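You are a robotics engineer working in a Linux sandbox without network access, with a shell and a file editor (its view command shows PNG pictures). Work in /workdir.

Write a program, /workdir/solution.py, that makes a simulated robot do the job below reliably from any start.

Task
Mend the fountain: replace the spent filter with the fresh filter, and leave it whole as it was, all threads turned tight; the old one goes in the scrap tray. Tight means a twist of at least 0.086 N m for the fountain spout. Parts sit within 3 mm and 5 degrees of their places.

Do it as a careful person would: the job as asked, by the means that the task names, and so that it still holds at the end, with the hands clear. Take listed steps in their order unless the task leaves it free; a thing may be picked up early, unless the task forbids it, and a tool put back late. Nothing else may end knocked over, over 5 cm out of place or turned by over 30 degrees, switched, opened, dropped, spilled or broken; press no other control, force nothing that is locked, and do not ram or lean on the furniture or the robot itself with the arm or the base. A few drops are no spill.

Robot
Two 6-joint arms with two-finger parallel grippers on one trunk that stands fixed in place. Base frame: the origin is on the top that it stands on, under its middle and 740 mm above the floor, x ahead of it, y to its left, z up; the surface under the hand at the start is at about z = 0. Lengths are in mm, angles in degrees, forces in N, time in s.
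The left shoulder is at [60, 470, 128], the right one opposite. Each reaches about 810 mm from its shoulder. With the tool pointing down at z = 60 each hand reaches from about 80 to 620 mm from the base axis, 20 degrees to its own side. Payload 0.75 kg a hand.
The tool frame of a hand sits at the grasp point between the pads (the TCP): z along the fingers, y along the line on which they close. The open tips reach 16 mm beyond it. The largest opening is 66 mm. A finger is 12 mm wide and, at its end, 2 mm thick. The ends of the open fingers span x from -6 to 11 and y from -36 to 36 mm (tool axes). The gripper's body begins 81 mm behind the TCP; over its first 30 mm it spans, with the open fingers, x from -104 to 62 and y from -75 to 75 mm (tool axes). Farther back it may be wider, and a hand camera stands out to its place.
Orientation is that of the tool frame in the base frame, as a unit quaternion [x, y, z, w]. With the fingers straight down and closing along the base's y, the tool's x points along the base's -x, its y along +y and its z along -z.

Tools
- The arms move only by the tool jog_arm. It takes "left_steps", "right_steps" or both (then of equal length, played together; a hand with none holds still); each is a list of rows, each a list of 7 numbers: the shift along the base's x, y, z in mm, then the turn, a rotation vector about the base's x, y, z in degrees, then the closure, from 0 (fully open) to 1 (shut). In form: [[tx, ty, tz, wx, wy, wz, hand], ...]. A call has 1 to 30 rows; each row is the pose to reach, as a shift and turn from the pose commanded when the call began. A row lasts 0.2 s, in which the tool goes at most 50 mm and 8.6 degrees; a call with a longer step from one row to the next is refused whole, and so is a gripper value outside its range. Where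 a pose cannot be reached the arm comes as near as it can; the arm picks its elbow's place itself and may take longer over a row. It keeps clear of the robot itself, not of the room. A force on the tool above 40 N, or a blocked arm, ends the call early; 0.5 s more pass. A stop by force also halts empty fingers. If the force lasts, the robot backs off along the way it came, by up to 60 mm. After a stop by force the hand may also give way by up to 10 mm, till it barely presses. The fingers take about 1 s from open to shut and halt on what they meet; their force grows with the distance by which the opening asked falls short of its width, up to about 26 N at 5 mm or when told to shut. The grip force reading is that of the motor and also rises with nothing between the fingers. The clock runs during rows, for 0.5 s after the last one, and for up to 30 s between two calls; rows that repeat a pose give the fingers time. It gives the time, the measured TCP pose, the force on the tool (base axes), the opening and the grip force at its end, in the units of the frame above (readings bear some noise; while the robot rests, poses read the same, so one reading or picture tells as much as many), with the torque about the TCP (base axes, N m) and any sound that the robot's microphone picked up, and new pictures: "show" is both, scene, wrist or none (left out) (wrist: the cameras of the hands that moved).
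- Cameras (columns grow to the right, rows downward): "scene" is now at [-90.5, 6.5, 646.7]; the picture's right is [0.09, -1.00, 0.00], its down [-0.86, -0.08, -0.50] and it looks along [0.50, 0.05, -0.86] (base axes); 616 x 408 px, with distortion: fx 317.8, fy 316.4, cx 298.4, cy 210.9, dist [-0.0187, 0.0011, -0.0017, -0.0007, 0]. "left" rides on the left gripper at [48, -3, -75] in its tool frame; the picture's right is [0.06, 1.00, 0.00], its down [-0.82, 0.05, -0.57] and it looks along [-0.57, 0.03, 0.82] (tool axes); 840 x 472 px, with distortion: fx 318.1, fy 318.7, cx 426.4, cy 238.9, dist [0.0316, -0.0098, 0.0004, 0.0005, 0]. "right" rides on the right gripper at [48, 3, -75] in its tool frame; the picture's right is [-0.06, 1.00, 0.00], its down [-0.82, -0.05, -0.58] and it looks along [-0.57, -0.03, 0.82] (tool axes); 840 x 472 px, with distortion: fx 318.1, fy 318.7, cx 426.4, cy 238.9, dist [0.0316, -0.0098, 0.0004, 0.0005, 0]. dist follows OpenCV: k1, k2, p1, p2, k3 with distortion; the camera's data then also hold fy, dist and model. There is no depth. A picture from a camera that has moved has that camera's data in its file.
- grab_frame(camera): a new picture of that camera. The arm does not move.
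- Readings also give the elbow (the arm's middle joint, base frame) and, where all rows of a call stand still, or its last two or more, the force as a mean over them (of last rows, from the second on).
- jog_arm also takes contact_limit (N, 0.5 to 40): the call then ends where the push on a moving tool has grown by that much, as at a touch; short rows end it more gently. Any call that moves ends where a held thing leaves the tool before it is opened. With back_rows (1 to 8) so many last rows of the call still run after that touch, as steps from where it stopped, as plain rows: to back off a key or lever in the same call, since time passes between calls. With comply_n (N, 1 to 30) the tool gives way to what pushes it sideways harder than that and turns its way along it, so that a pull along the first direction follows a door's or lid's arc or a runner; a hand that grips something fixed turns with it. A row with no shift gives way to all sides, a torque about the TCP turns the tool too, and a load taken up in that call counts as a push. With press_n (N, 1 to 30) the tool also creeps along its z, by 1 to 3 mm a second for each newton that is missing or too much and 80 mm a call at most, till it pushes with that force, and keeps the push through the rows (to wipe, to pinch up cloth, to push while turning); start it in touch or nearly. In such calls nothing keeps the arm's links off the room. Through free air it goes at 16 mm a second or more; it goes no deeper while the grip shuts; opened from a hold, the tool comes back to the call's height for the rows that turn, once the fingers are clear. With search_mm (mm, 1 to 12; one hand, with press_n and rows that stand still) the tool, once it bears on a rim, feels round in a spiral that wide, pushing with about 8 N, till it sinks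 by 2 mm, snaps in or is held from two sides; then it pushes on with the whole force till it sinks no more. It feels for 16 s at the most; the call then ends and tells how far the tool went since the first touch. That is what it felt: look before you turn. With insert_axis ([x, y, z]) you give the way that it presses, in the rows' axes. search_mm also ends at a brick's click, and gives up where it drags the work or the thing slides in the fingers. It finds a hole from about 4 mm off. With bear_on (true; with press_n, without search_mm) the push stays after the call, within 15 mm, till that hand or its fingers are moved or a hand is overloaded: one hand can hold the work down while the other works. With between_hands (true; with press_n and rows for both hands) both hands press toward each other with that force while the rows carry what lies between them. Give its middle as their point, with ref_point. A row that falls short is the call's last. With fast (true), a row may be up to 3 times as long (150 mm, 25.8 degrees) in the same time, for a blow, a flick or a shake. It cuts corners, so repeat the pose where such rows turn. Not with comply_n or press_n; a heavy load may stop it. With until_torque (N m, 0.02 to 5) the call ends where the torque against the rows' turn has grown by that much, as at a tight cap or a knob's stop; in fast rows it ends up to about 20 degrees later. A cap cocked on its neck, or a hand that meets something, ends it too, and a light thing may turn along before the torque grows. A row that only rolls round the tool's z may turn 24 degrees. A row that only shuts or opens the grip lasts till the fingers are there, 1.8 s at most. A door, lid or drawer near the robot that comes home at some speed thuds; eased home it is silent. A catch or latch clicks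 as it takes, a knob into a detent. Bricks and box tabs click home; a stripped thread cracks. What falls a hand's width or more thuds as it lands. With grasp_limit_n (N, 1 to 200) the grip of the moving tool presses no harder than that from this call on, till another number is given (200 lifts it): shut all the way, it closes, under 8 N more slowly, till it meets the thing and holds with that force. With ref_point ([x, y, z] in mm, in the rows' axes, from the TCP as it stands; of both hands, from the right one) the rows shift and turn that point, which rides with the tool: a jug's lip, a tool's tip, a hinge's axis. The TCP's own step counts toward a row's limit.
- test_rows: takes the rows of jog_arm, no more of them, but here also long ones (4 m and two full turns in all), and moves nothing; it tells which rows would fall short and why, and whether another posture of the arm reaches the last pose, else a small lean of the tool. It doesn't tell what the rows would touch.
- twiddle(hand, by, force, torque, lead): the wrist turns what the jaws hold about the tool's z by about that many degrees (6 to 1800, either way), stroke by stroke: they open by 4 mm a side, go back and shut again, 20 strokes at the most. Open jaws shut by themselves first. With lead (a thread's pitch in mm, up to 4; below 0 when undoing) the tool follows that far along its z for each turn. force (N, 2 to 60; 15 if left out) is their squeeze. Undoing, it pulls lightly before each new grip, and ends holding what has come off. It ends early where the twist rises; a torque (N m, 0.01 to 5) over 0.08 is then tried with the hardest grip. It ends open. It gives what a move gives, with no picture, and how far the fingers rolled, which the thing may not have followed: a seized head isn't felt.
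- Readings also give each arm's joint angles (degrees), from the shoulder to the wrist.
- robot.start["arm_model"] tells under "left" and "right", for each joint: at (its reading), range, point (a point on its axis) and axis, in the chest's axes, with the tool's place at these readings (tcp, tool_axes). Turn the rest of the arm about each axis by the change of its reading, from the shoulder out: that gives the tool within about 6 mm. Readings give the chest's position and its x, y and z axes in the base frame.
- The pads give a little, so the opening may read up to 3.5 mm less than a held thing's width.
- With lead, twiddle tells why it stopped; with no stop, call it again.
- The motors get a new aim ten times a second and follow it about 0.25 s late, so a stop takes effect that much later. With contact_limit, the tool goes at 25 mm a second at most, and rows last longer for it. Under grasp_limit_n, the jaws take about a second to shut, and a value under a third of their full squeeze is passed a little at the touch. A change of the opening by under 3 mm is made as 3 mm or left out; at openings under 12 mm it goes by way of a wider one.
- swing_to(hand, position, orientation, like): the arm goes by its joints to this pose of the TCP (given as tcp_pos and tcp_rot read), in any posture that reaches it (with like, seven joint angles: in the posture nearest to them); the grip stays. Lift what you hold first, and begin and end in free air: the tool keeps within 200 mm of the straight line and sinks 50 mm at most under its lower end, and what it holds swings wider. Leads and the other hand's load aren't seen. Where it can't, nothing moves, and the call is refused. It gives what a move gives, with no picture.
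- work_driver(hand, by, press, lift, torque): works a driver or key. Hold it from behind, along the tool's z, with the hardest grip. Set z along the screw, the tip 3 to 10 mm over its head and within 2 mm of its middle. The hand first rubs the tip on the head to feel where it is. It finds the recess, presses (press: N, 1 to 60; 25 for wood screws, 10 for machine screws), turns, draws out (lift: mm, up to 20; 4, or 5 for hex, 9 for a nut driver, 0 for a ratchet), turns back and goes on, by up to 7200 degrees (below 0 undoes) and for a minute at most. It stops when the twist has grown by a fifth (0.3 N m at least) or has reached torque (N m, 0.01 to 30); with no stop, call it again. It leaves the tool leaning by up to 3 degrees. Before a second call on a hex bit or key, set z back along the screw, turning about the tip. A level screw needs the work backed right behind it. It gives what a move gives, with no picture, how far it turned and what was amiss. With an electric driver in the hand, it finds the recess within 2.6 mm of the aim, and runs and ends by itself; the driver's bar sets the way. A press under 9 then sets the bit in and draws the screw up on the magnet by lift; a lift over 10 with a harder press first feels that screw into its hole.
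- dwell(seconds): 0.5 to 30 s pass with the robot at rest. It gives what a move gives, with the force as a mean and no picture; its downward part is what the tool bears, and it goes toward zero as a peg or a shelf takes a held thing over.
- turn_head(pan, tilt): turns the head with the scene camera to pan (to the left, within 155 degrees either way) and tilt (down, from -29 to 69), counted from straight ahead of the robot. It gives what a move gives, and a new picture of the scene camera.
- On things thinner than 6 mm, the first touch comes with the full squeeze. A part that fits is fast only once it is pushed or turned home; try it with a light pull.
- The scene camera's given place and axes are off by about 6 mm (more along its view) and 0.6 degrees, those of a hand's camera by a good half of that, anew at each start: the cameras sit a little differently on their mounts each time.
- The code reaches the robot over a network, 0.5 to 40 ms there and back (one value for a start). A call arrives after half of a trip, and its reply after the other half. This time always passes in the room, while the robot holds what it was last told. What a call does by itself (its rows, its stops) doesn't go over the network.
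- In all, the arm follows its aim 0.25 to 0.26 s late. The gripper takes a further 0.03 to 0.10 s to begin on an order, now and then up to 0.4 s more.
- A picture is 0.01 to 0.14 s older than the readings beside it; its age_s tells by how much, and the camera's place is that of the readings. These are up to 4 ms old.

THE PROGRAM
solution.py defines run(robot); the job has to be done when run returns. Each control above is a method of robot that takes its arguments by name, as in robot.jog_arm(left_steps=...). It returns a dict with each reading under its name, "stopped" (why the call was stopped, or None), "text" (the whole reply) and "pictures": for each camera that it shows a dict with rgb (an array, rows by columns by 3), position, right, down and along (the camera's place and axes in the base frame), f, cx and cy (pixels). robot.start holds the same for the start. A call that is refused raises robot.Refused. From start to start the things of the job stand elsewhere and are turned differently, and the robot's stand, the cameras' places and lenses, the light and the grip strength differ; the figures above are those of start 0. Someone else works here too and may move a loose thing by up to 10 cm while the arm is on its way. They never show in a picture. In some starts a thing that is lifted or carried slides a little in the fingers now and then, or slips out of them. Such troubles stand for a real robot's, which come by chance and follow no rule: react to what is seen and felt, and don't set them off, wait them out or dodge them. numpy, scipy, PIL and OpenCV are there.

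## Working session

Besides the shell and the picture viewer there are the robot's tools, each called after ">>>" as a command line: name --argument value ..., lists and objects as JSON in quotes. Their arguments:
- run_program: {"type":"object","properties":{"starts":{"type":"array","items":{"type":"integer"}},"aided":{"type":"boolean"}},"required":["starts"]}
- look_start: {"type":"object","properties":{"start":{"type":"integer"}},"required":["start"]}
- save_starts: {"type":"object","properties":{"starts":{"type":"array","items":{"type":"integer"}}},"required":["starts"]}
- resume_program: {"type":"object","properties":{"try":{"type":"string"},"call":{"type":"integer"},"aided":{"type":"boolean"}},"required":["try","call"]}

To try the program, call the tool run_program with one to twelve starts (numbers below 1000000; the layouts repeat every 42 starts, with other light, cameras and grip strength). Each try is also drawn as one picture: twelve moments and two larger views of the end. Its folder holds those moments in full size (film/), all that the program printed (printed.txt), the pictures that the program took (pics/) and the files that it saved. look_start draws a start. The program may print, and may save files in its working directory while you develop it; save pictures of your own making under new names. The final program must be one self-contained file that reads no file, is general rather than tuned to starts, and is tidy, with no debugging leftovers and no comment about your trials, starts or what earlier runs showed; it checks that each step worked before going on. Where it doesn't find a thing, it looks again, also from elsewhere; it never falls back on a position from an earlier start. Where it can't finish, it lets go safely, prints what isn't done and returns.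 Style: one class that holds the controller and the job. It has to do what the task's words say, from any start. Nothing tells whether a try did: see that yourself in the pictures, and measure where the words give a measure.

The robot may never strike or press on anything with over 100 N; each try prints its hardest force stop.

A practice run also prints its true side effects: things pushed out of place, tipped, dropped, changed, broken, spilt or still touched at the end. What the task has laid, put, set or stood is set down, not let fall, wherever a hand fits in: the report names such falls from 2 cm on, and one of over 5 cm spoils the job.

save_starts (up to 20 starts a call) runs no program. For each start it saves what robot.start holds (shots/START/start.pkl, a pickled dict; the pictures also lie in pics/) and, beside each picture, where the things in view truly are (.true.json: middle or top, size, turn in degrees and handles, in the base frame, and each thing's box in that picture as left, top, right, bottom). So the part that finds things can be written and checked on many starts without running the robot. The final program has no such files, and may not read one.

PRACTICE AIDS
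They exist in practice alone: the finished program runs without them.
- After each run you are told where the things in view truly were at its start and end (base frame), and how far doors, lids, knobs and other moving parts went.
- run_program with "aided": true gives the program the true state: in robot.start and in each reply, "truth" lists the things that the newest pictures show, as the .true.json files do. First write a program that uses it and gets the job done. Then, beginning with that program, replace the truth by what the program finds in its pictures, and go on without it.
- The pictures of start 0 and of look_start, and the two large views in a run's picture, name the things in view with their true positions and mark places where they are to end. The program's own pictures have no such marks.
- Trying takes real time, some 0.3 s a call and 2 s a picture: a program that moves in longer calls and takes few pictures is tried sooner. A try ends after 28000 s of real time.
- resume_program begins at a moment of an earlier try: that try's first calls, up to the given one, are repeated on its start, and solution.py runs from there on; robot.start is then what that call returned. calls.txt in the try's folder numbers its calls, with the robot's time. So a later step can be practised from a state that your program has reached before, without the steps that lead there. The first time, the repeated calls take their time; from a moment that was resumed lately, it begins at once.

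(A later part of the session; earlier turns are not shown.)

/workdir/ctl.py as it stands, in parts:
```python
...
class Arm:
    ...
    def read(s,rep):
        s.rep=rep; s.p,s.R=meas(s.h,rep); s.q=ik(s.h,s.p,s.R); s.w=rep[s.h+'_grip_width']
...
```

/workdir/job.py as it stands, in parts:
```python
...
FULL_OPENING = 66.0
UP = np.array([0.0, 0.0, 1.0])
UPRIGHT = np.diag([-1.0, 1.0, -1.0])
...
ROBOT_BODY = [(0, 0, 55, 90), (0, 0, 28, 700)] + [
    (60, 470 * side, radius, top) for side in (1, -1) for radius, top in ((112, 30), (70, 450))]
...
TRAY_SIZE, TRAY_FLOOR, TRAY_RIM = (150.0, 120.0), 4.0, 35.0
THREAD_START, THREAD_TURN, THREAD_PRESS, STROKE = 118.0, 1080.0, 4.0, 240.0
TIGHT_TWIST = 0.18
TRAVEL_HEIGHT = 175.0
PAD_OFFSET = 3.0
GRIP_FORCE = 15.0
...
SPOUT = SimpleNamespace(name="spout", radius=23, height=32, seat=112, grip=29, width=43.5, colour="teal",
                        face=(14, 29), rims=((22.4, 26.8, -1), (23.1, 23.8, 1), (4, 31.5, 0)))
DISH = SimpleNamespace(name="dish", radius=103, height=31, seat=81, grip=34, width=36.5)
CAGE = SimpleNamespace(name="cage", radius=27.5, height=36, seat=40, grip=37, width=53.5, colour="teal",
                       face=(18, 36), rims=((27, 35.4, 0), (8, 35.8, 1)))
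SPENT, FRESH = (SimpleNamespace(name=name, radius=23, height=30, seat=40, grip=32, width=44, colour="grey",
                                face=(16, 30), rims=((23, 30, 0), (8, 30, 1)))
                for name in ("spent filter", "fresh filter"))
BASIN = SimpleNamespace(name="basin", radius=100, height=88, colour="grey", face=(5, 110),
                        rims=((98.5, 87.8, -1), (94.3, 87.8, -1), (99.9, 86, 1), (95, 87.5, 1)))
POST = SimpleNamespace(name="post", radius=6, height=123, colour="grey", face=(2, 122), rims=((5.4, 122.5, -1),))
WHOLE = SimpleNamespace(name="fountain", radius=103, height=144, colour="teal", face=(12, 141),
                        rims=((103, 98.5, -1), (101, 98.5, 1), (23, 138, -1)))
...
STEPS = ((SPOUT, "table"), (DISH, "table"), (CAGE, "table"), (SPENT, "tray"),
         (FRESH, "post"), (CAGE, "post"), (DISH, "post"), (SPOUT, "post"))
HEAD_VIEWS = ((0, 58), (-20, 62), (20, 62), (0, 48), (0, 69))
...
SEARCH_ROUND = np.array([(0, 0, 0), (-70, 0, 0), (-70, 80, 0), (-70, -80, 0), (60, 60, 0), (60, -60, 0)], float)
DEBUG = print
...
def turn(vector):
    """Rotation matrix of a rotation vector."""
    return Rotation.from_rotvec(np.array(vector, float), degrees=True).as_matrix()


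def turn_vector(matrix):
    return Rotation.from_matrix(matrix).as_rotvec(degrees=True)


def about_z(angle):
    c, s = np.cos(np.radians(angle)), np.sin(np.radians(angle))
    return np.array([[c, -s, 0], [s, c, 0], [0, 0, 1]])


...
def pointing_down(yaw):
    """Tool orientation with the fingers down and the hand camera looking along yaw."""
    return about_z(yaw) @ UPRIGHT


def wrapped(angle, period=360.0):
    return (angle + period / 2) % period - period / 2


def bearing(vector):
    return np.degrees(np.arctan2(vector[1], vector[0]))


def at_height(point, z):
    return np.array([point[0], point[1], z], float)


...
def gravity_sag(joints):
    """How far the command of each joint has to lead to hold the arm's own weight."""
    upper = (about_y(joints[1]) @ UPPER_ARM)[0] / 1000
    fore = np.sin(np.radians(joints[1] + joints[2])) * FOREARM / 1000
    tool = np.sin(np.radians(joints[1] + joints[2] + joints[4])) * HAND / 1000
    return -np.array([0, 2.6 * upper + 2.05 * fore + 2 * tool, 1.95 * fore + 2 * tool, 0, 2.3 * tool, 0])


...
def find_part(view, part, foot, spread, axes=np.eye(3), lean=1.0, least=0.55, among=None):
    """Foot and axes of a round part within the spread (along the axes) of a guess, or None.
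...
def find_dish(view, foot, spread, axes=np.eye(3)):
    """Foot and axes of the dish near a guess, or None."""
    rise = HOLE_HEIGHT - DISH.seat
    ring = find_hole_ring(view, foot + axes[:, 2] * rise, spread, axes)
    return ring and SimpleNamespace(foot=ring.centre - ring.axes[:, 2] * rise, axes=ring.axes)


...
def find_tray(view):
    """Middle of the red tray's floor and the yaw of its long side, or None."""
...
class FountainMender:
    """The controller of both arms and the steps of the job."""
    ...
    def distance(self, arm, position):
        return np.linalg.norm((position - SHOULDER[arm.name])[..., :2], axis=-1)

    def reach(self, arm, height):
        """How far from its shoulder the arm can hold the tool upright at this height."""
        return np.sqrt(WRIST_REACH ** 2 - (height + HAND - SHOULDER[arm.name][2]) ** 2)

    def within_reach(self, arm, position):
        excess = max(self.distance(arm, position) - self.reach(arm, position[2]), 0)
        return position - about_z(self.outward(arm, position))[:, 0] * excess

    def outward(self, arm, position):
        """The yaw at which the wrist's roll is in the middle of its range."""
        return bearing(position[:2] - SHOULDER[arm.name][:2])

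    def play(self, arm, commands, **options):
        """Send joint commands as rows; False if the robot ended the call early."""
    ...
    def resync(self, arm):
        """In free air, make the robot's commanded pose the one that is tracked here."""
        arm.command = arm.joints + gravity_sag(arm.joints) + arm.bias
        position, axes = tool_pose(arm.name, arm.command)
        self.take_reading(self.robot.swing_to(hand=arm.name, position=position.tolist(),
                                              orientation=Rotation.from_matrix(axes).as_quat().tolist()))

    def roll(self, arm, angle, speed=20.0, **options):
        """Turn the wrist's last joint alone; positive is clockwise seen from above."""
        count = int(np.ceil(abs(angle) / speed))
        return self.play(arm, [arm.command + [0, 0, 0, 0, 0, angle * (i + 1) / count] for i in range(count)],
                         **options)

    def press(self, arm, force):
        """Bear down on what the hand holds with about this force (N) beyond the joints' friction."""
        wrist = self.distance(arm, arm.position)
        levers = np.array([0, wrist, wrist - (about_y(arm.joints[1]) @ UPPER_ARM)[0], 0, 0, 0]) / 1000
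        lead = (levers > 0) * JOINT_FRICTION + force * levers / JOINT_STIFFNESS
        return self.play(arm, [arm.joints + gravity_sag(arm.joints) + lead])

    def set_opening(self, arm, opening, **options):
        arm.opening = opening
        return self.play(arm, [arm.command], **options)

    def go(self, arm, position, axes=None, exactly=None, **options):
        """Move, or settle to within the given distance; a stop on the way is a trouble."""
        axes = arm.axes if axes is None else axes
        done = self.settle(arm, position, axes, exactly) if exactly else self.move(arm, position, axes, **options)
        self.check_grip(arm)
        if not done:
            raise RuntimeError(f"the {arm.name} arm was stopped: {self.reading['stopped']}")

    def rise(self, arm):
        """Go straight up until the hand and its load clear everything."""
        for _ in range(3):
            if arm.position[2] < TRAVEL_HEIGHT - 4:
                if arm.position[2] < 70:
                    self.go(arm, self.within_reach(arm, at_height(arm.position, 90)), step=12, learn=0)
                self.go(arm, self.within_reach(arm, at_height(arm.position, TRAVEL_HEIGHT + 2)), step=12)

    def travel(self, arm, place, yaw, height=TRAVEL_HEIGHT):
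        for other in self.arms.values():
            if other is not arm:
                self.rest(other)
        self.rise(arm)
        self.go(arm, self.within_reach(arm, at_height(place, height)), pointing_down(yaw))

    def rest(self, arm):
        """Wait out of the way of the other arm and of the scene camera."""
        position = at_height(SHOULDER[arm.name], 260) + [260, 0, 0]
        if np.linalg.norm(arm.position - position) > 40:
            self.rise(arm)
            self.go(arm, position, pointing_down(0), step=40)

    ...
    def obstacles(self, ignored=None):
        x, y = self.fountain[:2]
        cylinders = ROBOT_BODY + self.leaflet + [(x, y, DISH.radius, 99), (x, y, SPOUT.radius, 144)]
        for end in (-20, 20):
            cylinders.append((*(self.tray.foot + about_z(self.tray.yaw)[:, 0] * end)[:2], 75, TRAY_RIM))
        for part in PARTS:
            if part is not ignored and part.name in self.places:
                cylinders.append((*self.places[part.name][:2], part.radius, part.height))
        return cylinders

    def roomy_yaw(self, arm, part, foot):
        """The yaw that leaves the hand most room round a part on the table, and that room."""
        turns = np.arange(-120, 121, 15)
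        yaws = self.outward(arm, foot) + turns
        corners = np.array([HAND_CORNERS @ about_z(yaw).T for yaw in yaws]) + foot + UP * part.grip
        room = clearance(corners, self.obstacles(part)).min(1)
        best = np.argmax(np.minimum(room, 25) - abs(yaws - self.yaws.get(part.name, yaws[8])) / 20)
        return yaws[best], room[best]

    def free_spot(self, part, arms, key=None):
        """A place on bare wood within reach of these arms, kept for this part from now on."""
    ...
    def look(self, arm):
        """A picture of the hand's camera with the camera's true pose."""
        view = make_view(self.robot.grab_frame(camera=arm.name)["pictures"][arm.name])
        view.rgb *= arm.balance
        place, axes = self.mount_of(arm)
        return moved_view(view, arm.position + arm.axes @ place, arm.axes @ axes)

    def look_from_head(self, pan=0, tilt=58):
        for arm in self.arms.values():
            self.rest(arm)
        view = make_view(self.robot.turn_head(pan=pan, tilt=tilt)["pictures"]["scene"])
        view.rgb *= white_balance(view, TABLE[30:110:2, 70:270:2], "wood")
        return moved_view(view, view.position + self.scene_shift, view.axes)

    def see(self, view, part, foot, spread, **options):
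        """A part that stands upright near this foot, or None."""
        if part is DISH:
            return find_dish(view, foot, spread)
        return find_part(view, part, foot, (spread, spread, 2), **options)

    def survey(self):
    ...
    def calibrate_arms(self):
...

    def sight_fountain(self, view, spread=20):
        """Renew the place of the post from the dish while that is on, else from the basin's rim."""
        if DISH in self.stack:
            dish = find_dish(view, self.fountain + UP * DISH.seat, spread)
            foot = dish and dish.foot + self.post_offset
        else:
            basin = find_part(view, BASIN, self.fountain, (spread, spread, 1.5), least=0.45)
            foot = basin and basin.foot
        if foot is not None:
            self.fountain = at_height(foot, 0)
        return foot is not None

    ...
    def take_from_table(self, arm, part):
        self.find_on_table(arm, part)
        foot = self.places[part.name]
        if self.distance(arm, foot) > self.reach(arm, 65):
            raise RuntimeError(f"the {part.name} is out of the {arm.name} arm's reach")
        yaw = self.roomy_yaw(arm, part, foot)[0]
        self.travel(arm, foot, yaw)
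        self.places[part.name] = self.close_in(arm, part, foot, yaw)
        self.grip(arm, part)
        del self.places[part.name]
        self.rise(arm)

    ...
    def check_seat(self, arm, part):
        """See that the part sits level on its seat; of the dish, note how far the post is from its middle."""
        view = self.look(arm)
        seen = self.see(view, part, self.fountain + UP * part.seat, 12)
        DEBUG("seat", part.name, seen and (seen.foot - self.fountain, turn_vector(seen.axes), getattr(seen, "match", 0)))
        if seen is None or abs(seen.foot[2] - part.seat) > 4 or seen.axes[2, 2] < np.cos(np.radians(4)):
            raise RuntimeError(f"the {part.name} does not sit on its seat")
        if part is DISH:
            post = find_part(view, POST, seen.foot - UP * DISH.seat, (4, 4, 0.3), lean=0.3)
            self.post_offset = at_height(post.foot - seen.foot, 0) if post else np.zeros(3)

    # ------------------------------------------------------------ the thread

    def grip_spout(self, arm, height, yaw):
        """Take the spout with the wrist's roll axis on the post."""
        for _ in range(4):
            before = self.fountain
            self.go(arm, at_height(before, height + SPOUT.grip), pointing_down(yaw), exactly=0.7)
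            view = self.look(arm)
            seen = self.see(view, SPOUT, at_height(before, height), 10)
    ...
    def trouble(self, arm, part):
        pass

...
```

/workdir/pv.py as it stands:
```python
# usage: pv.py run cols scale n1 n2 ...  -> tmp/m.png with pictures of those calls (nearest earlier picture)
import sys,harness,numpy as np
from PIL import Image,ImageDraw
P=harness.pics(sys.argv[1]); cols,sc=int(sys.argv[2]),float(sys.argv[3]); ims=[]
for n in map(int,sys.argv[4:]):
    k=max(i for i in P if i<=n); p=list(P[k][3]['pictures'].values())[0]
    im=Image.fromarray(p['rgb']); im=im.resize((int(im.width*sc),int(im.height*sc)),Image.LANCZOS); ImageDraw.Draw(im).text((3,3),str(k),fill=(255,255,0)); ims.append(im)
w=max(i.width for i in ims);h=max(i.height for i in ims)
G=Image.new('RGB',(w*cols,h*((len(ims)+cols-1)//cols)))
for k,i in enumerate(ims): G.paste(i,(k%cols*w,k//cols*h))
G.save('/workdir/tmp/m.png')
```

View /workdir/tmp/m.png

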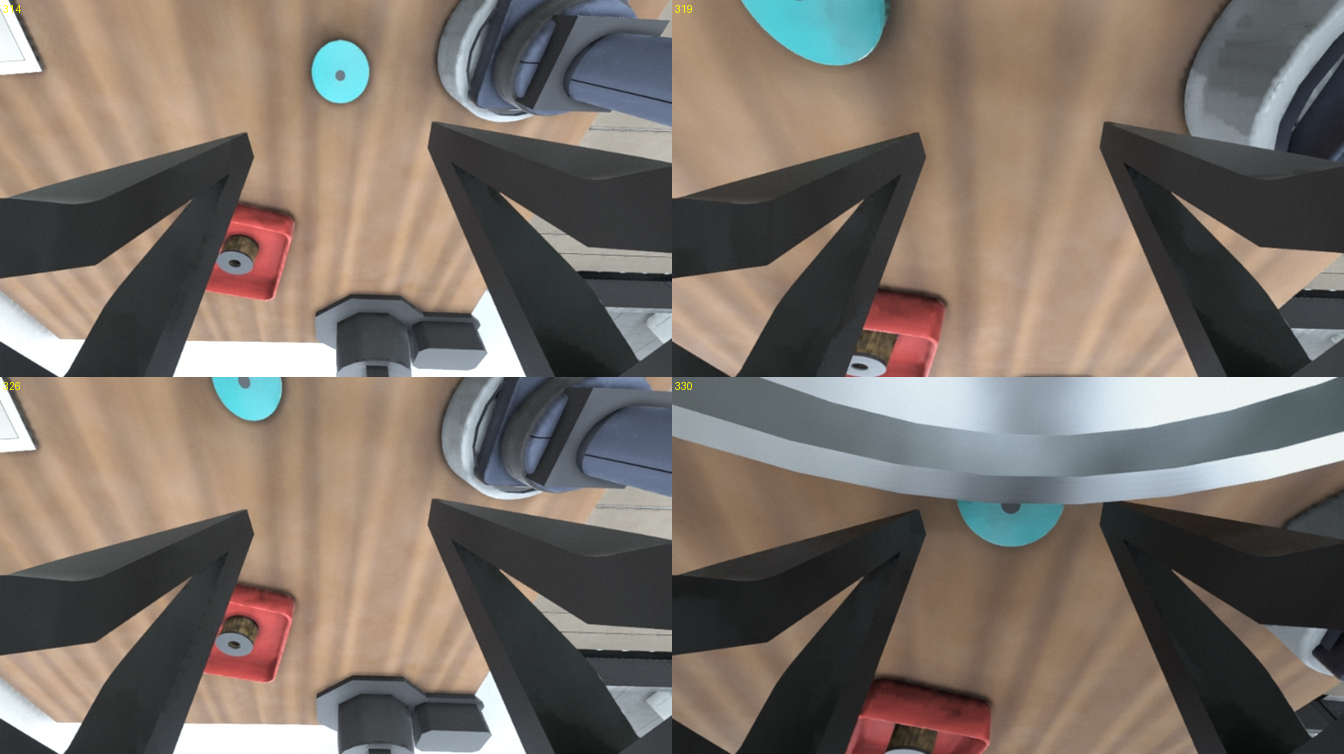

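```bash
cd /workdir
for d in runs/024_start* runs/025_start*; do echo "$d $(grep -A9 -E 'over post dish' $d/debug.txt | grep -E 'entered|seated dish|seat dish|T drinking|T fountain basin' | sed 's/array//g; s/  */ /g; s/T drinking dish/D/; s/T fountain basin/B/; s/^[0-9]* //; s/seated dish \([0-9]*\..\)[0-9]*/\1/; s/\.0//g' | tr '\n' ' ' | cut -c1-250)"; done | sed 's/runs.//'
```

```text
024_start1 entered [ 0.9 -0.1 104.74] 82.9 B [167, -3, 61] yaw -86 tilt 0 [0, 123] D [167, -4, 97] yaw -87 tilt 0 [81, 112] 
024_start10 entered [ 0. -0.99 103.89] 81 B [300, 6, 61] yaw -136 tilt 0 [0, 123] D [300, 6, 97] yaw -137 tilt 0 [81, 112] 
024_start11 entered [ 0.91 0.53 105.69] 80.4 B [278, 149, 61] yaw -90 tilt 0 [0, 123] D [279, 149, 97] yaw -90 tilt 0 [81, 112] 
024_start12 entered [ 0.3 -0.48 1041] 80.6 B [299, 18, 61] yaw -58 tilt 0 [0, 123] D [299, 19, 97] yaw -57 tilt 0 [81, 112] 
024_start13 entered [ 0.94 -0.65 105.47] 80.7 B [317, 22, 61] yaw -49 tilt 0 [0, 123] D [317, 22, 97] yaw -46 tilt 0 [81, 112] 
024_start2 entered [ -0.6 0.56 104.41] 80.8 B [228, 40, 61] yaw -142 tilt 0 [0, 123] D [228, 41, 97] yaw -143 tilt 0 [81, 112] 
024_start3 entered [ -0.39 -0.44 105.21] 80.8 B [210, 17, 61] yaw -66 tilt 0 [0, 123] D [209, 17, 97] yaw -65 tilt 0 [81, 112] 
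024_start4 entered [ 0.67 -0.17 106.3 ] 83.2 B [226, 42, 61] yaw -79 tilt 0 [0, 123] D [226, 42, 97] yaw -83 tilt 0 [81, 112] 
024_start5 entered [ 1.13 0.46 105.58] 80.8 B [307, -57, 61] yaw -87 tilt 0 [0, 123] D [306, -58, 97] yaw -87 tilt 0 [81, 112] 
024_start6 entered [ -01 0.67 106.11] 81 B [257, 3, 61] yaw -35 tilt 0 [0, 123] D [256, 3, 97] yaw -36 tilt 0 [81, 112] 
024_start7 entered [ 0.86 06 105.53] 83.4 B [209, -43, 61] yaw -61 tilt 0 [0, 123] D [209, -43, 97] yaw -63 tilt 0 [81, 112] 
024_start8 entered [ 06 -02 106.39] 80.7 B [218, -19, 61] yaw -44 tilt 0 [0, 123] D [218, -18, 97] yaw -43 tilt 0 [81, 112] 
025_start14 entered [ 0.72 -02 100.76] 81 seat dish (([ 0.95, -1.18, 811]), ([-05, 06, 1.68]), 0) B [334, 14, 61] yaw -89 tilt 0 [0, 123] D [335, 14, 97] yaw -89 tilt 0 [81, 112] 
025_start15 entered [ 09 0.14 108.14] 83.2 seat dish (([ 0.35, -0.74, 80.99]), ([-0.12, 02, 1.34]), 0) B [270, 94, 61] yaw -130 tilt 0 [0, 123] D [270, 95, 97] yaw -132 tilt 0 [81, 112] 
025_start16 entered [ 03 0.5 105.73] 81 seat dish (([ 0.27, -0.57, 80.92]), ([-07, -02, -3.14]), 0) B [267, -57, 61] yaw -123 tilt 0 [0, 123] D [266, -57, 97] yaw -123 tilt 0 [81, 112] 
025_start17 entered [ -0.52 -0.49 105.12] 83.1 seat dish (([-0.36, -0.36, 816]), ([-09, -01, -2.79]), 0) B [195, -1, 61] yaw -78 tilt 0 [0, 123] D [195, -1, 97] yaw -78 tilt 0 [81, 112] 
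025_start18 entered [ 0.63 0.14 107.73] 81 seat dish (([ 0.93, -0.12, 80.96]), ([-03, 04, 2.57]), 0) B [181, -39, 61] yaw -103 tilt 0 [0, 123] D [181, -39, 97] yaw -102 tilt 0 [81, 112] 
025_start19 entered [ -0. -0.21 103.89] 83.6 seat dish (([ 0.13, 0.95, 80.9 ]), ([-02, -06, -4.52]), 0) B [227, -18, 61] yaw -94 tilt 0 [0, 123] D [228, -18, 97] yaw -95 tilt 0 [81, 112] 
025_start20 entered [ -0.23 -04 1069] 81 seat dish (([ 0.14, 0.62, 81. ]), ([-0.12, -06, 6.86]), 0) B [282, -112, 61] yaw -97 tilt 0 [0, 123] D [282, -112, 97] yaw -98 tilt 0 [81, 112] 
025_start21 entered [ 0.42 1.91 105.19] 84.1 seat dish (([ 0.43, 0.76, 83.55]), ([ 1.28, -0.93, 2. ]), 0) B [214, -150, 61] yaw -95 tilt 0 [0, 123] D [214, -150, 99] yaw -102 tilt 1 [80, 118] 
025_start22 entered [ 0.36 -0.83 106.24] 82.1 seat dish (([-0.34, -0.88, 811]), ([0.15, 08, 4.86]), 0) B [346, 23, 61] yaw -98 tilt 0 [0, 123] D [346, 23, 97] yaw -85 tilt 0 [81, 112] 
025_start23 entered [ -0.44 0.5 105.86] 83.9 seat dish (([ 0.55, -0.69, 817]), ([-0. , 06, 4.11]), 0) B [231, -2, 61] yaw -72 tilt 0 [0, 123] D [231, -2, 97] yaw -71 tilt 0 [81, 112] 
025_start24 entered [ 1.51 1.49 105.43] 80.7 seat dish (([ 0.99, 0.73, 80.92]), ([ 01, -04, -7.15]), 0) B [228, -47, 61] yaw -143 tilt 0 [0, 123] D [228, -46, 97] yaw -143 tilt 0 [81, 112] 
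025_start25 entered [ -0.8 1.15 105.6 ] 81.8 seat dish (([ 0.32, -0.3 , 81.2 ]), ([-02, -0.1 , -3.47]), 0) B [257, 33, 61] yaw -78 tilt 0 [0, 123] D [257, 33, 97] yaw -79 tilt 0 [81, 112] 
```

```bash
cd /workdir && python - <<'EOF'
s=open('job.py').read()
def rep(a,b,n=1):
    global s
    assert s.count(a)==n,(a,s.count(a))
    s=s.replace(a,b)
def between(a,b,new):
    global s
    i=s.index(a); k=s.index(b,i); s=s[:i]+new+s[k:]
rep('''        cylinders = ROBOT_BODY + self.leaflet + [(x, y, DISH.radius, 99), (x, y, SPOUT.radius, 144)]
''','''        top = WHOLE if SPOUT in self.stack else POST
        cylinders = ROBOT_BODY + self.leaflet + [
            (x, y, DISH.radius, 99 if DISH in self.stack else BASIN.height), (x, y, min(top.radius, 23), top.height)]
''')
rep('''        turns = np.arange(-120, 121, 15)
        yaws = self.outward(arm, foot) + turns
''','''        outward = self.outward(arm, foot)
        yaws = outward + np.arange(-165, 166, 15)
''')
rep('''        best = np.argmax(np.minimum(room, 25) - abs(yaws - self.yaws.get(part.name, yaws[8])) / 20)
''','''        best = np.argmax(np.minimum(room, 20) - abs(yaws - self.yaws.get(part.name, outward)) / 20)
''')
rep('''        yaw = self.roomy_yaw(arm, part, foot)[0]
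        self.travel(arm, foot, yaw)
''','''        yaw, room = self.roomy_yaw(arm, part, foot)
        DEBUG("take", part.name, foot, yaw, room)
        if room < -3:
            raise RuntimeError(f"there is no room for the hand round the {part.name}")
        self.travel(arm, foot, yaw)
''')
between('''        if seen is None or abs(seen.foot[2] - part.seat) > 4''','    # ------------------------------------------------------------ the thread','''        if seen and part is DISH:
            post = find_part(view, POST, at_height(seen.foot, 0), (4, 4, 0.3), lean=0.3)
            self.post_offset = at_height(post.foot - seen.foot, 0) if post else np.zeros(3)
        gap, tilt = (1.2, 0.8) if part is DISH else (2.5, 3.0)
        if seen is None or abs(seen.foot[2] - part.seat) > gap or seen.axes[2, 2] < np.cos(np.radians(tilt)):
            raise RuntimeError(f"the {part.name} does not sit on its seat")

''')
open('job.py','w').write(s)
EOF
grep -h "seat [fcs]" runs/025*/debug.txt | sed 's/array//g; s/np.float64//; s/  */ /g' | cut -c1-100 | sort -k3,3 | awk '{print}' | head -40; grep -n "HAND\b.*=\|wrapped(self.outward" job.py | head
```

```text
261 seat cage (([ 0.8 , 1.16, 40.03]), ([-0.04, -0.1 , 0. ]), (0.890625))
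270 seat cage (([-0.48, -0.35, 40.22]), ([-0.27, 0.01, 0. ]), (0.9069767441860465))
271 seat cage (([ 0.68, 1.84, 39.87]), ([-0.09, -0.03, 0. ]), (0.9302325581395349))
272 seat cage (([-0.13, -0.29, 39.71]), ([-0.27, 0.22, 0. ]), (0.937984496124031))
284 seat cage (([ 0.63, 1.74, 39.86]), ([0.16, 0.21, 0. ]), (0.8914728682170543))
287 seat cage (([ 1.14, 1.6 , 40.17]), ([-0.05, -0. , 0. ]), (0.9147286821705426))
289 seat cage (([ 0.22, 0.45, 39.75]), ([0.02, 0.14, 0. ]), (0.9140625))
289 seat cage (([ 0.25, 0.23, 40.05]), ([0.19, 0.08, 0. ]), (0.9224806201550387))
289 seat cage (([ 0.65, -0.42, 40.04]), ([-0.25, 0.29, 0. ]), (0.890625))
289 seat cage (([ 1.6 , -0.71, 39.74]), ([0.34, 0.01, 0. ]), (0.9147286821705426))
325 seat cage (([-0.76, -0.26, 39.95]), ([0.07, 0.21, 0. ]), (0.9147286821705426))
351 seat cage (([ 0.4 , 0.2 , 40.26]), ([0.23, 0.26, 0. ]), (0.9534883720930233))
228 seat fresh filter (([ 0.46, 0.95, 40.22]), ([-0.08, -0.02, 0. ]), (0.75))
234 seat fresh filter (([-0.29, -0.73, 40.17]), ([ 0.28, -0.13, 0. ]), (0.8099173553719008))
235 seat fresh filter (([ 0.86, 1.29, 39.41]), ([0.18, 0.01, 0. ]), (0.8429752066115702))
235 seat fresh filter (([-1.78, -0.1 , 40.11]), ([-0.08, 0.01, 0. ]), (0.743801652892562))
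237 seat fresh filter (([ 0.15, 1.03, 40.15]), ([0.09, 0.16, 0. ]), (0.775))
251 seat fresh filter (([ 0.39, 1.45, 39.94]), ([-0.03, -0.1 , 0. ]), (0.8016528925619835))
252 seat fresh filter (([ 0.71, -0.95, 39.95]), ([-0.12, -0.07, 0. ]), (0.875))
255 seat fresh filter (([-0.23, 1.29, 40.28]), ([ 0.05, -0.14, 0. ]), (0.825))
257 seat fresh filter (([ 1.34, -0.04, 39.79]), ([0.07, 0.04, 0. ]), (0.7355371900826446))
260 seat fresh filter (([ 1.09, 0.07, 39.67]), ([0.11, 0.08, 0. ]), (0.7833333333333333))
286 seat fresh filter (([-0.19, 1.07, 39.88]), ([ 0.25, -0.05, 0. ]), (0.8360655737704918))
301 seat fresh filter (([ 1.18, -0.83, 40. ]), ([-0.04, -0.03, 0. ]), (0.8181818181818182))
401 seat spout (([ 0. , 0.26, 113.39]), ([-0.7 , 0.47, 0. ]), (0.7611940298507462))
406 seat spout (([ -0.71, 0.24, 112.53]), ([-0.42, -0.02, 0. ]), (0.7925925925925926))
411 seat spout (([ 0.98, 0.18, 112.12]), ([-0.05, -0.09, 0. ]), (0.837037037037037))
418 seat spout (([ -0.87, 1.44, 112.62]), ([-0.51, 0.39, 0. ]), (0.8518518518518519))
423 seat spout (([ 0.46, -0.01, 112.29]), ([-0.29, 0.13, 0. ]), (0.7647058823529411))
429 seat spout (([ 0.15, -0.07, 112.86]), ([-0.42, 0.3 , 0. ]), (0.8134328358208955))
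429 seat spout (([ 0.34, 0.08, 112.87]), ([0.55, 0.27, 0. ]), (0.8074074074074075))
430 seat spout (([ -0.36, 0.32, 112.58]), ([0.62, 0.41, 0. ]), (0.8222222222222222))
437 seat spout (([ 0.17, 0.97, 112.15]), ([-0.23, 0.08, 0. ]), (0.8074074074074075))
479 seat spout (([ -0.21, 0.17, 113.55]), ([0.84, 0.22, 0. ]), (0.7985074626865671))
533 seat spout (([ -0.34, -0.74, 112.16]), ([0.05, 0.12, 0. ]), (0.8222222222222222))
19:HAND = 199.74
546:        spin = last - first - wrapped(self.outward(arm, position) - self.outward(arm, arm.position))
```

```bash
cd /workdir && sed -i 's/np.arange(-165, 166, 15)/np.arange(-150, 151, 15)/' job.py && python - <<'EOF'
import glob,re,numpy as np
nom={'fresh':32,'cage':37,'dish':34,'spout':29}
for f in sorted(glob.glob('runs/02[45]*/debug.txt')):
    for l in open(f):
        m=re.match(r'(\d+) over post (\w+).*?\[(.*?)\] \[(.*?)\] \[(.*?)\]',l)
        if m:
            a,b,c=[np.array(x.split(),float) for x in m.groups()[2:]]
            if abs(b[0]-3)>2.5 or abs(b[2]-nom[m[2]])>3 or abs(c).max()>3: print(f[5:16],l.strip())
EOF
grep -E "stroke|twists|seated spout|over post spout" runs/025_start25/debug.txt runs/025_start15/debug.txt runs/025_start14/debug.txt | cut -d: -f2 | cut -c1-120
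```

```text
024_start13 269 over post dish [ -0.66  -0.02 114.72] [ 4.17  0.07 39.4 ] [0.31 0.05]
024_start4/ 293 over post spout [ -0.03   0.26 128.18] [ 2.6  -2.55 29.32] [-0.52  5.57]
024_start6/ 298 over post spout [  0.24   0.14 127.99] [ 3.66 -1.61 28.24] [-0.84  3.36]
025_start18 307 over post spout [  0.28   0.29 127.59] [ 3.22 -1.47 28.52] [-0.67  3.05]
54 stroke 0 114.12784638944257 43.7
68 stroke 1 115.62397783802784 43.7
78 stroke 2 116.82808485106393 43.5
89 stroke 3 118.21658531910123 43.7
99 stroke 4 119.59848924521782 44.6
374 over post spout [ -0.8   -0.12 127.98] [ 3.95 -0.01 30.09] [-1.36  0.34]
377 over post spout [ -0.1    0.57 127.98] [ 3.66  0.01 30.34] [-1.06  0.3 ]
379 seated spout 118.86173234410586
396 stroke 0 117.54042744490421 43.7
411 stroke 1 116.10658331817253 43.5
427 stroke 2 114.38921203633663 43.5
438 stroke 3 113.5677121473879 43.2
475 twists [0.08 0.06 0.09 0.11 0.13 0.23 0.32 0.35] after 1092.5
53 stroke 0 113.90248719198335 43.4
63 stroke 1 115.32998320229889 43.7
73 stroke 2 116.9509060040608 43.7
83 stroke 3 118.16992837087196 44.5
93 stroke 4 119.18195586171755 43.9
338 over post spout [ -0.27  -0.68 128.51] [ 3.85  0.26 30.63] [-1.3  -0.09]
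340 over post spout [  0.45  -0.28 128.14] [ 3.75  0.23 30.73] [-1.19 -0.08]
342 seated spout 118.5966701810644
355 stroke 0 117.46111039215698 43.7
366 stroke 1 116.29116579480794 43.4
379 stroke 2 114.7439526030023 43.2
391 stroke 3 113.23323484584138 43.7
426 twists [0.09 0.11 0.13 0.09 0.19 0.19 0.28 0.37] after 1089.5
57 stroke 0 114.36439665111874 43.6
73 stroke 1 115.51846415856467 43.6
86 stroke 2 116.96189548730467 43.4
97 stroke 3 118.31932941848919 44.5
108 stroke 4 119.56476442351484 44.5
433 over post spout [ -0.53  -0.29 129.3 ] [ 3.78  0.11 26.81] [-1.12 -0.33]
435 seated spout 118.94223161308885
459 stroke 0 117.51833394193486 44.5
471 stroke 1 116.26482653805665 43.4
481 stroke 2 114.93139125998975 43.9
496 stroke 3 113.48244048359376 44.6
529 twists [0.12 0.09 0.11 0.09 0.13 0.22 0.31 0.38] after 1086.5
```

```bash
cd /workdir && grep -n "def sight_fountain" job.py && python - <<'EOF'
s=open('job.py').read()
i=s.index('    def sight_fountain(')
head=s[:i]
tail='''    def look_round(self, arm, place, yaw, height=TRAVEL_HEIGHT):
        """Pictures from above a place, then from all round it."""
        for aside in SEARCH_ROUND:
            self.travel(arm, place + about_z(yaw) @ aside, yaw, height)
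            yield self.look(arm)

    def sight_fountain(self, view, spread=20):
        """Renew the place of the post from the dish while that is on, else from the basin's rim."""
        if DISH in self.stack:
            dish = find_dish(view, self.fountain + UP * DISH.seat, spread)
            foot = dish and dish.foot + self.post_offset
        else:
            basin = find_part(view, BASIN, self.fountain, (spread, spread, 1.5), least=0.45)
            foot = basin and basin.foot
        if foot is not None:
            self.fountain = at_height(foot, 0)
        return foot is not None

    def visit_fountain(self, arm):
        """Come above the post and make sure where it is."""
        for view in self.look_round(arm, self.fountain, self.outward(arm, self.fountain)):
            if self.sight_fountain(view) or self.sight_fountain(view, 110):
                return view
        raise RuntimeError("the fountain is not in sight")

    def find_on_table(self, arm, part):
        """Renew the place of a loose part; if it is not there, the head looks for it too."""
        place = self.places[part.name]
        for k, view in enumerate(self.look_round(arm, place, self.roomy_yaw(arm, part, place)[0])):
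            seen = self.see(view, part, place, 35) or self.see(view, part, place, 130)
            if seen is None and k < len(HEAD_VIEWS) and part is not DISH:
                seen = self.see(self.look_from_head(*HEAD_VIEWS[k]), part, place, 250, among=self.obstacles(part))
            if seen:
                self.places[part.name] = at_height(seen.foot, 0)
                return
        raise RuntimeError(f"the {part.name} is not in sight")

    def see_on_post(self, arm, part):
        """Foot and axes of the part if it is on the post, else None."""
        for k, view in zip(range(3), self.look_round(arm, self.fountain, self.outward(arm, self.fountain))):
            seen = self.see(view, part, self.fountain + UP * part.seat, 16)
            if seen:
                if part is DISH:
                    post = find_part(view, POST, at_height(seen.foot, 0), (4, 4, 0.3), lean=0.3)
                    self.post_offset = at_height(post.foot - seen.foot, 0) if post else np.zeros(3)
                return seen
        return None

    def see_held(self, arm, view):
        """Renew how the held part sits in the fingers; False if that does not show."""
        part = arm.held.part
        foot, axes = self.held_foot(arm), arm.axes @ arm.held.axes
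        if part is DISH:
            seen = find_dish(view, foot, 10, axes)
        else:
            seen = (find_part(view, part, foot, (4, 2, 4), axes, lean=6)
                    or find_part(view, part, foot, (12, 4, 12), axes, lean=24))
        if seen:
            up = arm.axes.T @ seen.axes[:, 2]
            arm.held.foot = arm.axes.T @ (seen.foot - arm.position)
            arm.held.axes = turn(np.degrees(np.cross(-UP, up))) @ UPRIGHT
        return seen is not None

    # ------------------------------------------------------------ handling

    def grip(self, arm, part):
        self.set_opening(arm, 0, grasp_limit_n=GRIP_FORCE)
        arm.held = SimpleNamespace(part=part, foot=np.array([PAD_OFFSET, 0, part.grip]), axes=UPRIGHT)
        self.check_grip(arm)

    def check_grip(self, arm):
        if arm.held and (abs(arm.width - arm.held.part.width) > 6 or "left the tool" in str(self.reading["stopped"])):
            part, arm.held = arm.held.part, None
            DEBUG("LOST", part.name, arm.position, arm.width)
            self.places[part.name] = at_height(arm.position, 0)
            raise RuntimeError(f"the {part.name} is not in the fingers")

    def release(self, arm, opening=FULL_OPENING):
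        """Stop pressing, then open."""
        arm.held = None
        self.play(arm, [arm.joints + gravity_sag(arm.joints)])
        self.set_opening(arm, opening)

    def pose_for(self, arm, foot, yaw):
        """The pose of the tool that stands the held part upright on this foot."""
        axes = about_z(yaw) @ arm.held.axes.T
        return foot - axes @ arm.held.foot, axes

    def held_foot(self, arm):
        return arm.position + arm.axes @ arm.held.foot

    def close_in(self, arm, part, foot, yaw):
        """Bring the open fingers down round a part, correcting by sight."""
        axes = pointing_down(yaw)
        offset = about_z(yaw)[:, 0] * PAD_OFFSET + UP * part.grip
        for above, tolerance, spread, enough in ((28, 1.5, 20, 4.5), (0, 1.0, 8, 1.5)):
            for _ in range(4):
                target = foot + offset + UP * above
                if arm.position[2] > target[2] + 40:
                    self.go(arm, self.within_reach(arm, target + UP * 35), axes)
                self.go(arm, target, axes, exactly=tolerance)
                seen = self.see(self.look(arm), part, foot, spread)
                if seen is None:
                    raise RuntimeError(f"the {part.name} is no longer where it was")
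                miss, foot = np.linalg.norm((seen.foot - foot)[:2]), seen.foot
                if miss < enough:
                    break

    def lower(self, arm, foot, yaw, slack=4.0):
        """Let the held part down until it stands; gives the height of its foot then."""
        self.go(arm, *self.pose_for(arm, foot + UP * (slack + 3), yaw), step=8, learn=0)
        for depth in np.arange(2, 4 * slack, 2.5):
            self.go(arm, *self.pose_for(arm, foot - UP * depth, yaw), step=4, learn=0)
            if self.held_foot(arm)[2] > foot[2] - depth + 2.5:
                break
        return self.held_foot(arm)[2]

    def take_from_table(self, arm, part):
        self.find_on_table(arm, part)
        foot = self.places[part.name]
        yaw, room = self.roomy_yaw(arm, part, foot)
        DEBUG("take", part.name, foot, yaw, room)
        if room < -3 or not self.can_work(arm, foot):
            raise RuntimeError(f"the {arm.name} hand cannot get at the {part.name}")
        self.travel(arm, foot, yaw)
        self.close_in(arm, part, foot, yaw)
        self.grip(arm, part)
        del self.places[part.name]
        self.rise(arm)

    def take_from_post(self, arm, part):
        self.visit_fountain(arm)
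        if part is SPOUT:
            self.unscrew(arm)
        else:
            self.close_in(arm, part, self.fountain + UP * part.seat, self.outward(arm, self.fountain))
            self.grip(arm, part)
            self.see_held(arm, self.look(arm))
        self.stack.remove(part)
        yaw = bearing(-arm.axes[:, 0])
        for height in (self.held_foot(arm)[2] + 12, POST.height + 12):
            self.go(arm, *self.pose_for(arm, at_height(self.fountain, height), yaw), step=8, learn=0)
        self.rise(arm)

    def set_down(self, arm, foot, yaw, opening=FULL_OPENING):
        """Stand the held part on this foot and see that it stays there."""
        part = arm.held.part
        self.travel(arm, foot, yaw)
        self.see_held(arm, self.look(arm))
        position, axes = self.pose_for(arm, foot + UP * 45, yaw)
        self.go(arm, self.within_reach(arm, position), axes)
        self.go(arm, *self.pose_for(arm, foot + UP * 15, yaw), exactly=2.0)
        height = self.lower(arm, foot, yaw)
        DEBUG("set down", part.name, height)
        if height > foot[2] + 14:
            raise RuntimeError(f"something is under the {part.name}")
        self.places[part.name], self.yaws[part.name] = at_height(self.held_foot(arm), 0), yaw
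        self.release(arm, opening)
        self.rise(arm)
        self.set_opening(arm, FULL_OPENING)
        if not self.see(self.look(arm), part, at_height(self.places[part.name], height), 15):
            self.find_on_table(arm, part)

    def park(self, arm, arms, key=None):
        foot = self.free_spot(arm.held.part, arms, key)
        self.set_down(arm, foot, self.roomy_yaw(arm, arm.held.part, foot)[0])

    def visit_tray(self, arm):
        """Come above the tray and make sure where it is."""
        for view in self.look_round(arm, self.tray.foot, self.outward(arm, self.tray.foot), 210):
            tray = find_tray(view)
            if tray:
                miss, self.tray = np.linalg.norm(tray.foot - self.tray.foot), tray
                DEBUG("tray", tray.foot, tray.yaw, miss)
                if miss < 20:
                    return
        raise RuntimeError("the tray is not in sight")

    def put_in_tray(self, arm):
        part = arm.held.part
        self.visit_tray(arm)
        outward = self.outward(arm, self.tray.foot)
        self.set_down(arm, self.tray.foot, outward + wrapped(self.tray.yaw + 90 - outward, 180), 58.0)
        self.visit_tray(arm)
        offset = (self.places[part.name] - self.tray.foot) @ about_z(self.tray.yaw)
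        if np.any(abs(offset[:2]) > np.array(TRAY_SIZE) / 2 - 10):
            raise RuntimeError(f"the {part.name} is not in the tray")

    def line_up(self, arm, height, yaw):
        """Hold the part upright over the post, correcting by sight; the dish hides the basin."""
        part = arm.held.part
        for _ in range(5):
            self.go(arm, *self.pose_for(arm, at_height(self.fountain, height), yaw), exactly=0.5)
            view = self.look(arm)
            if not self.see_held(arm, view):
                raise RuntimeError(f"the {part.name} does not sit well in the fingers")
            if part is not DISH and not self.sight_fountain(view, 6):
                self.sight_fountain(view, 110)
            miss = self.held_foot(arm) - self.fountain
            DEBUG("over post", part.name, miss, arm.held.foot, arm.held.axes[:2, 2] * 57.3)
            if np.linalg.norm(miss[:2]) < 0.7:
                return
        if np.linalg.norm(miss[:2]) > 1.5:
            raise RuntimeError(f"the {part.name} does not line up with the post")

    def put_on_post(self, arm):
        part = arm.held.part
        if part is DISH:
            self.travel(arm, self.fountain, self.outward(arm, self.fountain))
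            self.see_held(arm, self.look(arm))
        else:
            self.see_held(arm, self.visit_fountain(arm))
        yaw = self.outward(arm, self.fountain) + (STROKE / 2 if part is SPOUT else 0)
        entry = POST.height - (8 if part is DISH else 0)
        self.line_up(arm, entry + 5, yaw)
        if part is not SPOUT:
            self.go(arm, *self.pose_for(arm, at_height(self.fountain, entry - 10), yaw), step=4, learn=0)
            self.see_held(arm, self.look(arm))
            DEBUG("entered", self.held_foot(arm) - self.fountain)
            if self.held_foot(arm)[2] > entry - 4:
                raise RuntimeError(f"the {part.name} does not go over the post")
        seat = THREAD_START if part is SPOUT else part.seat
        height = self.lower(arm, at_height(self.fountain, seat), yaw, 2.5)
        DEBUG("seated", part.name, height)
        if height > seat + (3 if part is SPOUT else 8):
            raise RuntimeError(f"the {part.name} sticks on the post")
        self.stack.append(part)
        if part is SPOUT:
            self.screw_on(arm)
        self.release(arm)
        self.check_seat(arm, part)

    def check_seat(self, arm, part):
        seen = self.see_on_post(arm, part)
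        DEBUG("seat", part.name, seen and (seen.foot - self.fountain, turn_vector(seen.axes)))
        gap, tilt = (1.2, 0.8) if part is DISH else (2.5, 3.0)
        if seen is None or abs(seen.foot[2] - part.seat) > gap or seen.axes[2, 2] < np.cos(np.radians(tilt)):
            raise RuntimeError(f"the {part.name} does not sit on its seat")

    # ------------------------------------------------------------ the thread

    def grip_spout(self, arm, height, yaw):
        """Take the spout with the wrist's roll axis on the post; gives the height of its foot."""
        for _ in range(4):
            aim = at_height(self.fountain, height)
            self.go(arm, aim + UP * SPOUT.grip, pointing_down(yaw), exactly=0.7)
            view = self.look(arm)
            seen = self.see(view, SPOUT, aim, 10)
            if seen is None or not self.sight_fountain(view, 10):
                raise RuntimeError("the spout is no longer where it was")
            height = seen.foot[2]
            if np.linalg.norm((self.fountain - aim)[:2]) < 1.0 and abs(height - aim[2]) < 2.5:
                break
        self.grip(arm, SPOUT)
        arm.held.foot = arm.axes.T @ (seen.foot - arm.position)
        return height

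    def unscrew(self, arm):
        yaw = self.outward(arm, self.fountain) - STROKE / 2
        height = SPOUT.seat
        self.travel(arm, self.fountain, yaw)
        self.sight_fountain(self.look(arm))
        for stroke in range(1, 10):
            height = self.grip_spout(arm, height, yaw) + STROKE / 360 * PITCH
            DEBUG("stroke", stroke, height, arm.width)
            self.roll(arm, -12, 4)
            self.roll(arm, 12 - STROKE, 15)
            if (stroke * STROKE > THREAD_TURN or height > THREAD_START + 0.9) and self.lifts_off(arm):
                return
            self.release(arm, 60.0)
            self.roll(arm, STROKE)
        raise RuntimeError("the spout does not come off")

    def lifts_off(self, arm):
        """Lift the spout a little, and let it down again if the dish comes along."""
        position, axes = arm.position, arm.axes
        before = find_dish(self.look(arm), self.fountain + UP * DISH.seat, 15)
        self.go(arm, position + UP * 7, axes, step=3, learn=0)
        after = find_dish(self.look(arm), self.fountain + UP * DISH.seat, 15)
        lift = arm.position[2] - position[2]
        DEBUG("lift test", before and before.foot, after and after.foot, lift)
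        if before and after and lift > 2.5 and after.foot[2] - before.foot[2] < 0.25 * lift:
            return True
        self.go(arm, position - UP, axes, step=3, learn=0)
        return False

    def turn_in(self, arm, turned):
        """One stroke, in small steps where the thread's end is near; True once the spout is tight."""
        self.press(arm, THREAD_PRESS)
        coarse = np.clip(THREAD_TURN - 40 - turned, 0, STROKE)
        if coarse:
            self.roll(arm, coarse, 15, until_torque=TIGHT_TWIST)
        twists = []
        while arm.joints[5] < STROKE / 2 - 4:
            self.roll(arm, 1.5)
            twists.append(-arm.twist)
            net = np.array(twists[-2:]) - (np.median(twists[:-2]) if len(twists) > 6 else FREE_TWIST)
            if len(net) == 2 and net.min() > TIGHT_TWIST / 2 and net.mean() > TIGHT_TWIST:
                DEBUG("twists", np.round(twists[-8:], 2), "after", turned + coarse + 1.5 * len(twists))
                return True
        return False

    def screw_on(self, arm):
        yaw, height = bearing(-arm.axes[:, 0]), THREAD_START
        for stroke in range(8):
            if self.turn_in(arm, stroke * STROKE):
                return
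            self.release(arm, 60.0)
            self.roll(arm, -STROKE)
            height = self.grip_spout(arm, height - STROKE / 360 * PITCH, yaw)
            DEBUG("stroke", stroke, height, arm.width)
        raise RuntimeError("the spout does not get tight")

    # ------------------------------------------------------------ the job

    def can_work(self, arm, place, on_post=False):
        return self.distance(arm, place) < self.reach(arm, 168 if on_post else 75)

    def plan(self, part, goal):
        """The arm that moves the part next, and whether it gets it to its goal or only to the other arm."""
        source = self.fountain if part in self.stack else self.places[part.name]
        target = self.tray.foot if goal == "tray" else self.fountain
        arms = sorted(self.arms.values(), key=lambda arm: arm is not self.main)
        able = [arm for arm in arms if self.can_work(arm, source, part in self.stack)]
        for arm in able:
            if goal == "table" or self.can_work(arm, target, goal == "post"):
                return arm, True
        return min(arms, key=lambda arm: self.distance(arm, source)), False

    def reserve_room(self):
        """Choose all places on the table beforehand, so that none blocks another."""
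        if not (self.plan(SPENT, "tray")[1] and self.plan(FRESH, "post")[1]):
            self.free_spot(FRESH, list(self.arms.values()), "handover")
        for part in (DISH, CAGE, SPOUT):
            self.free_spot(part, [self.main])

    def get_clear(self, arm):
        """Come up from where the arm is, without a part that is on the post, and put down any other."""
        if not arm.held or arm.held.part in self.stack:
            self.release(arm)
        self.rise(arm)
        self.resync(arm)
        if arm.held:
            self.park(arm, [arm])

    def recover(self, arm, part):
        """After a trouble: see whether the part is on the post or has to be looked for on the table."""
        self.get_clear(arm)
        if part in self.stack:
            self.stack.remove(part)
        place = self.places.setdefault(part.name, self.fountain)
        self.visit_fountain(self.main)
        if np.linalg.norm(place - self.fountain) < BASIN.radius and self.see_on_post(self.main, part):
            del self.places[part.name]
            self.stack.append(part)

    def bring(self, part, goal):
        """Move a part to the "table", the "tray" or the "post", starting again after any trouble."""
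        arm, troubled = self.main, False
        for _ in range(8):
            try:
                if troubled:
                    self.recover(arm, part)
                    troubled = False
                arm, direct = self.plan(part, goal)
                (self.take_from_post if part in self.stack else self.take_from_table)(arm, part)
                if not direct:
                    self.park(arm, list(self.arms.values()), "handover")
                    continue
                if goal == "table":
                    self.park(arm, [arm])
                else:
                    (self.put_in_tray if goal == "tray" else self.put_on_post)(arm)
                return
            except (RuntimeError, self.robot.Refused) as trouble:
                print(f"Starting again with the {part.name}: {trouble}.")
                DEBUG(self.trouble(arm, part))
                troubled = True
        raise RuntimeError(f"the {part.name} does not get to the {goal}")

    def let_go(self):
        """Put down whatever is held and take both hands away."""
        for arm in sorted(self.arms.values(), key=lambda arm: not arm.held):
            try:
                if arm.held or arm.opening < FULL_OPENING:
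                    self.get_clear(arm)
                self.rest(arm)
            except (RuntimeError, self.robot.Refused) as trouble:
                print(f"The {arm.name} hand is not clear: {trouble}.")

    def run(self):
        steps = list(STEPS)
        try:
            self.survey()
            self.calibrate_arms()
            self.reserve_room()
            while steps:
                self.bring(*steps[0])
                steps.pop(0)
            print("The fountain is whole again with the fresh filter; the spent one is in the tray.")
        except (RuntimeError, self.robot.Refused) as trouble:
            print(f"Stopped: {trouble}. Not done:", ", ".join(f"{part.name} to the {goal}" for part, goal in steps))
        finally:
            self.let_go()


def run(robot):
    FountainMender(robot).run()
'''
s=head+tail
def rep(a,b,n=1):
    global s
    assert s.count(a)==n,(a,s.count(a))
    s=s.replace(a,b)
rep('''THREAD_START, THREAD_TURN, THREAD_PRESS, STROKE = 118.0, 1080.0, 4.0, 240.0
TIGHT_TWIST = 0.18
''','''THREAD_START, THREAD_TURN, PITCH, STROKE = 118.0, 1080.0, 2.0, 240.0
THREAD_PRESS = 4.0
# Twists in N m: the most that the free thread and the wrist's friction take, and what tightening adds to that.
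FREE_TWIST, TIGHT_TWIST = 0.15, 0.18
''')
rep('''        return self.play(arm, [arm.command + [0, 0, 0, 0, 0, angle * (i + 1) / count] for i in range(count)],
                         **options)
''','''        self.play(arm, [arm.command + [0, 0, 0, 0, 0, angle * (i + 1) / count] for i in range(count)], **options)
        self.check_grip(arm)
''')
open('job.py','w').write(s)
EOF
python -c "import solution"; wc -l job.py
```

```text
774:    def sight_fountain(self, view, spread=20):
1183 job.py
```

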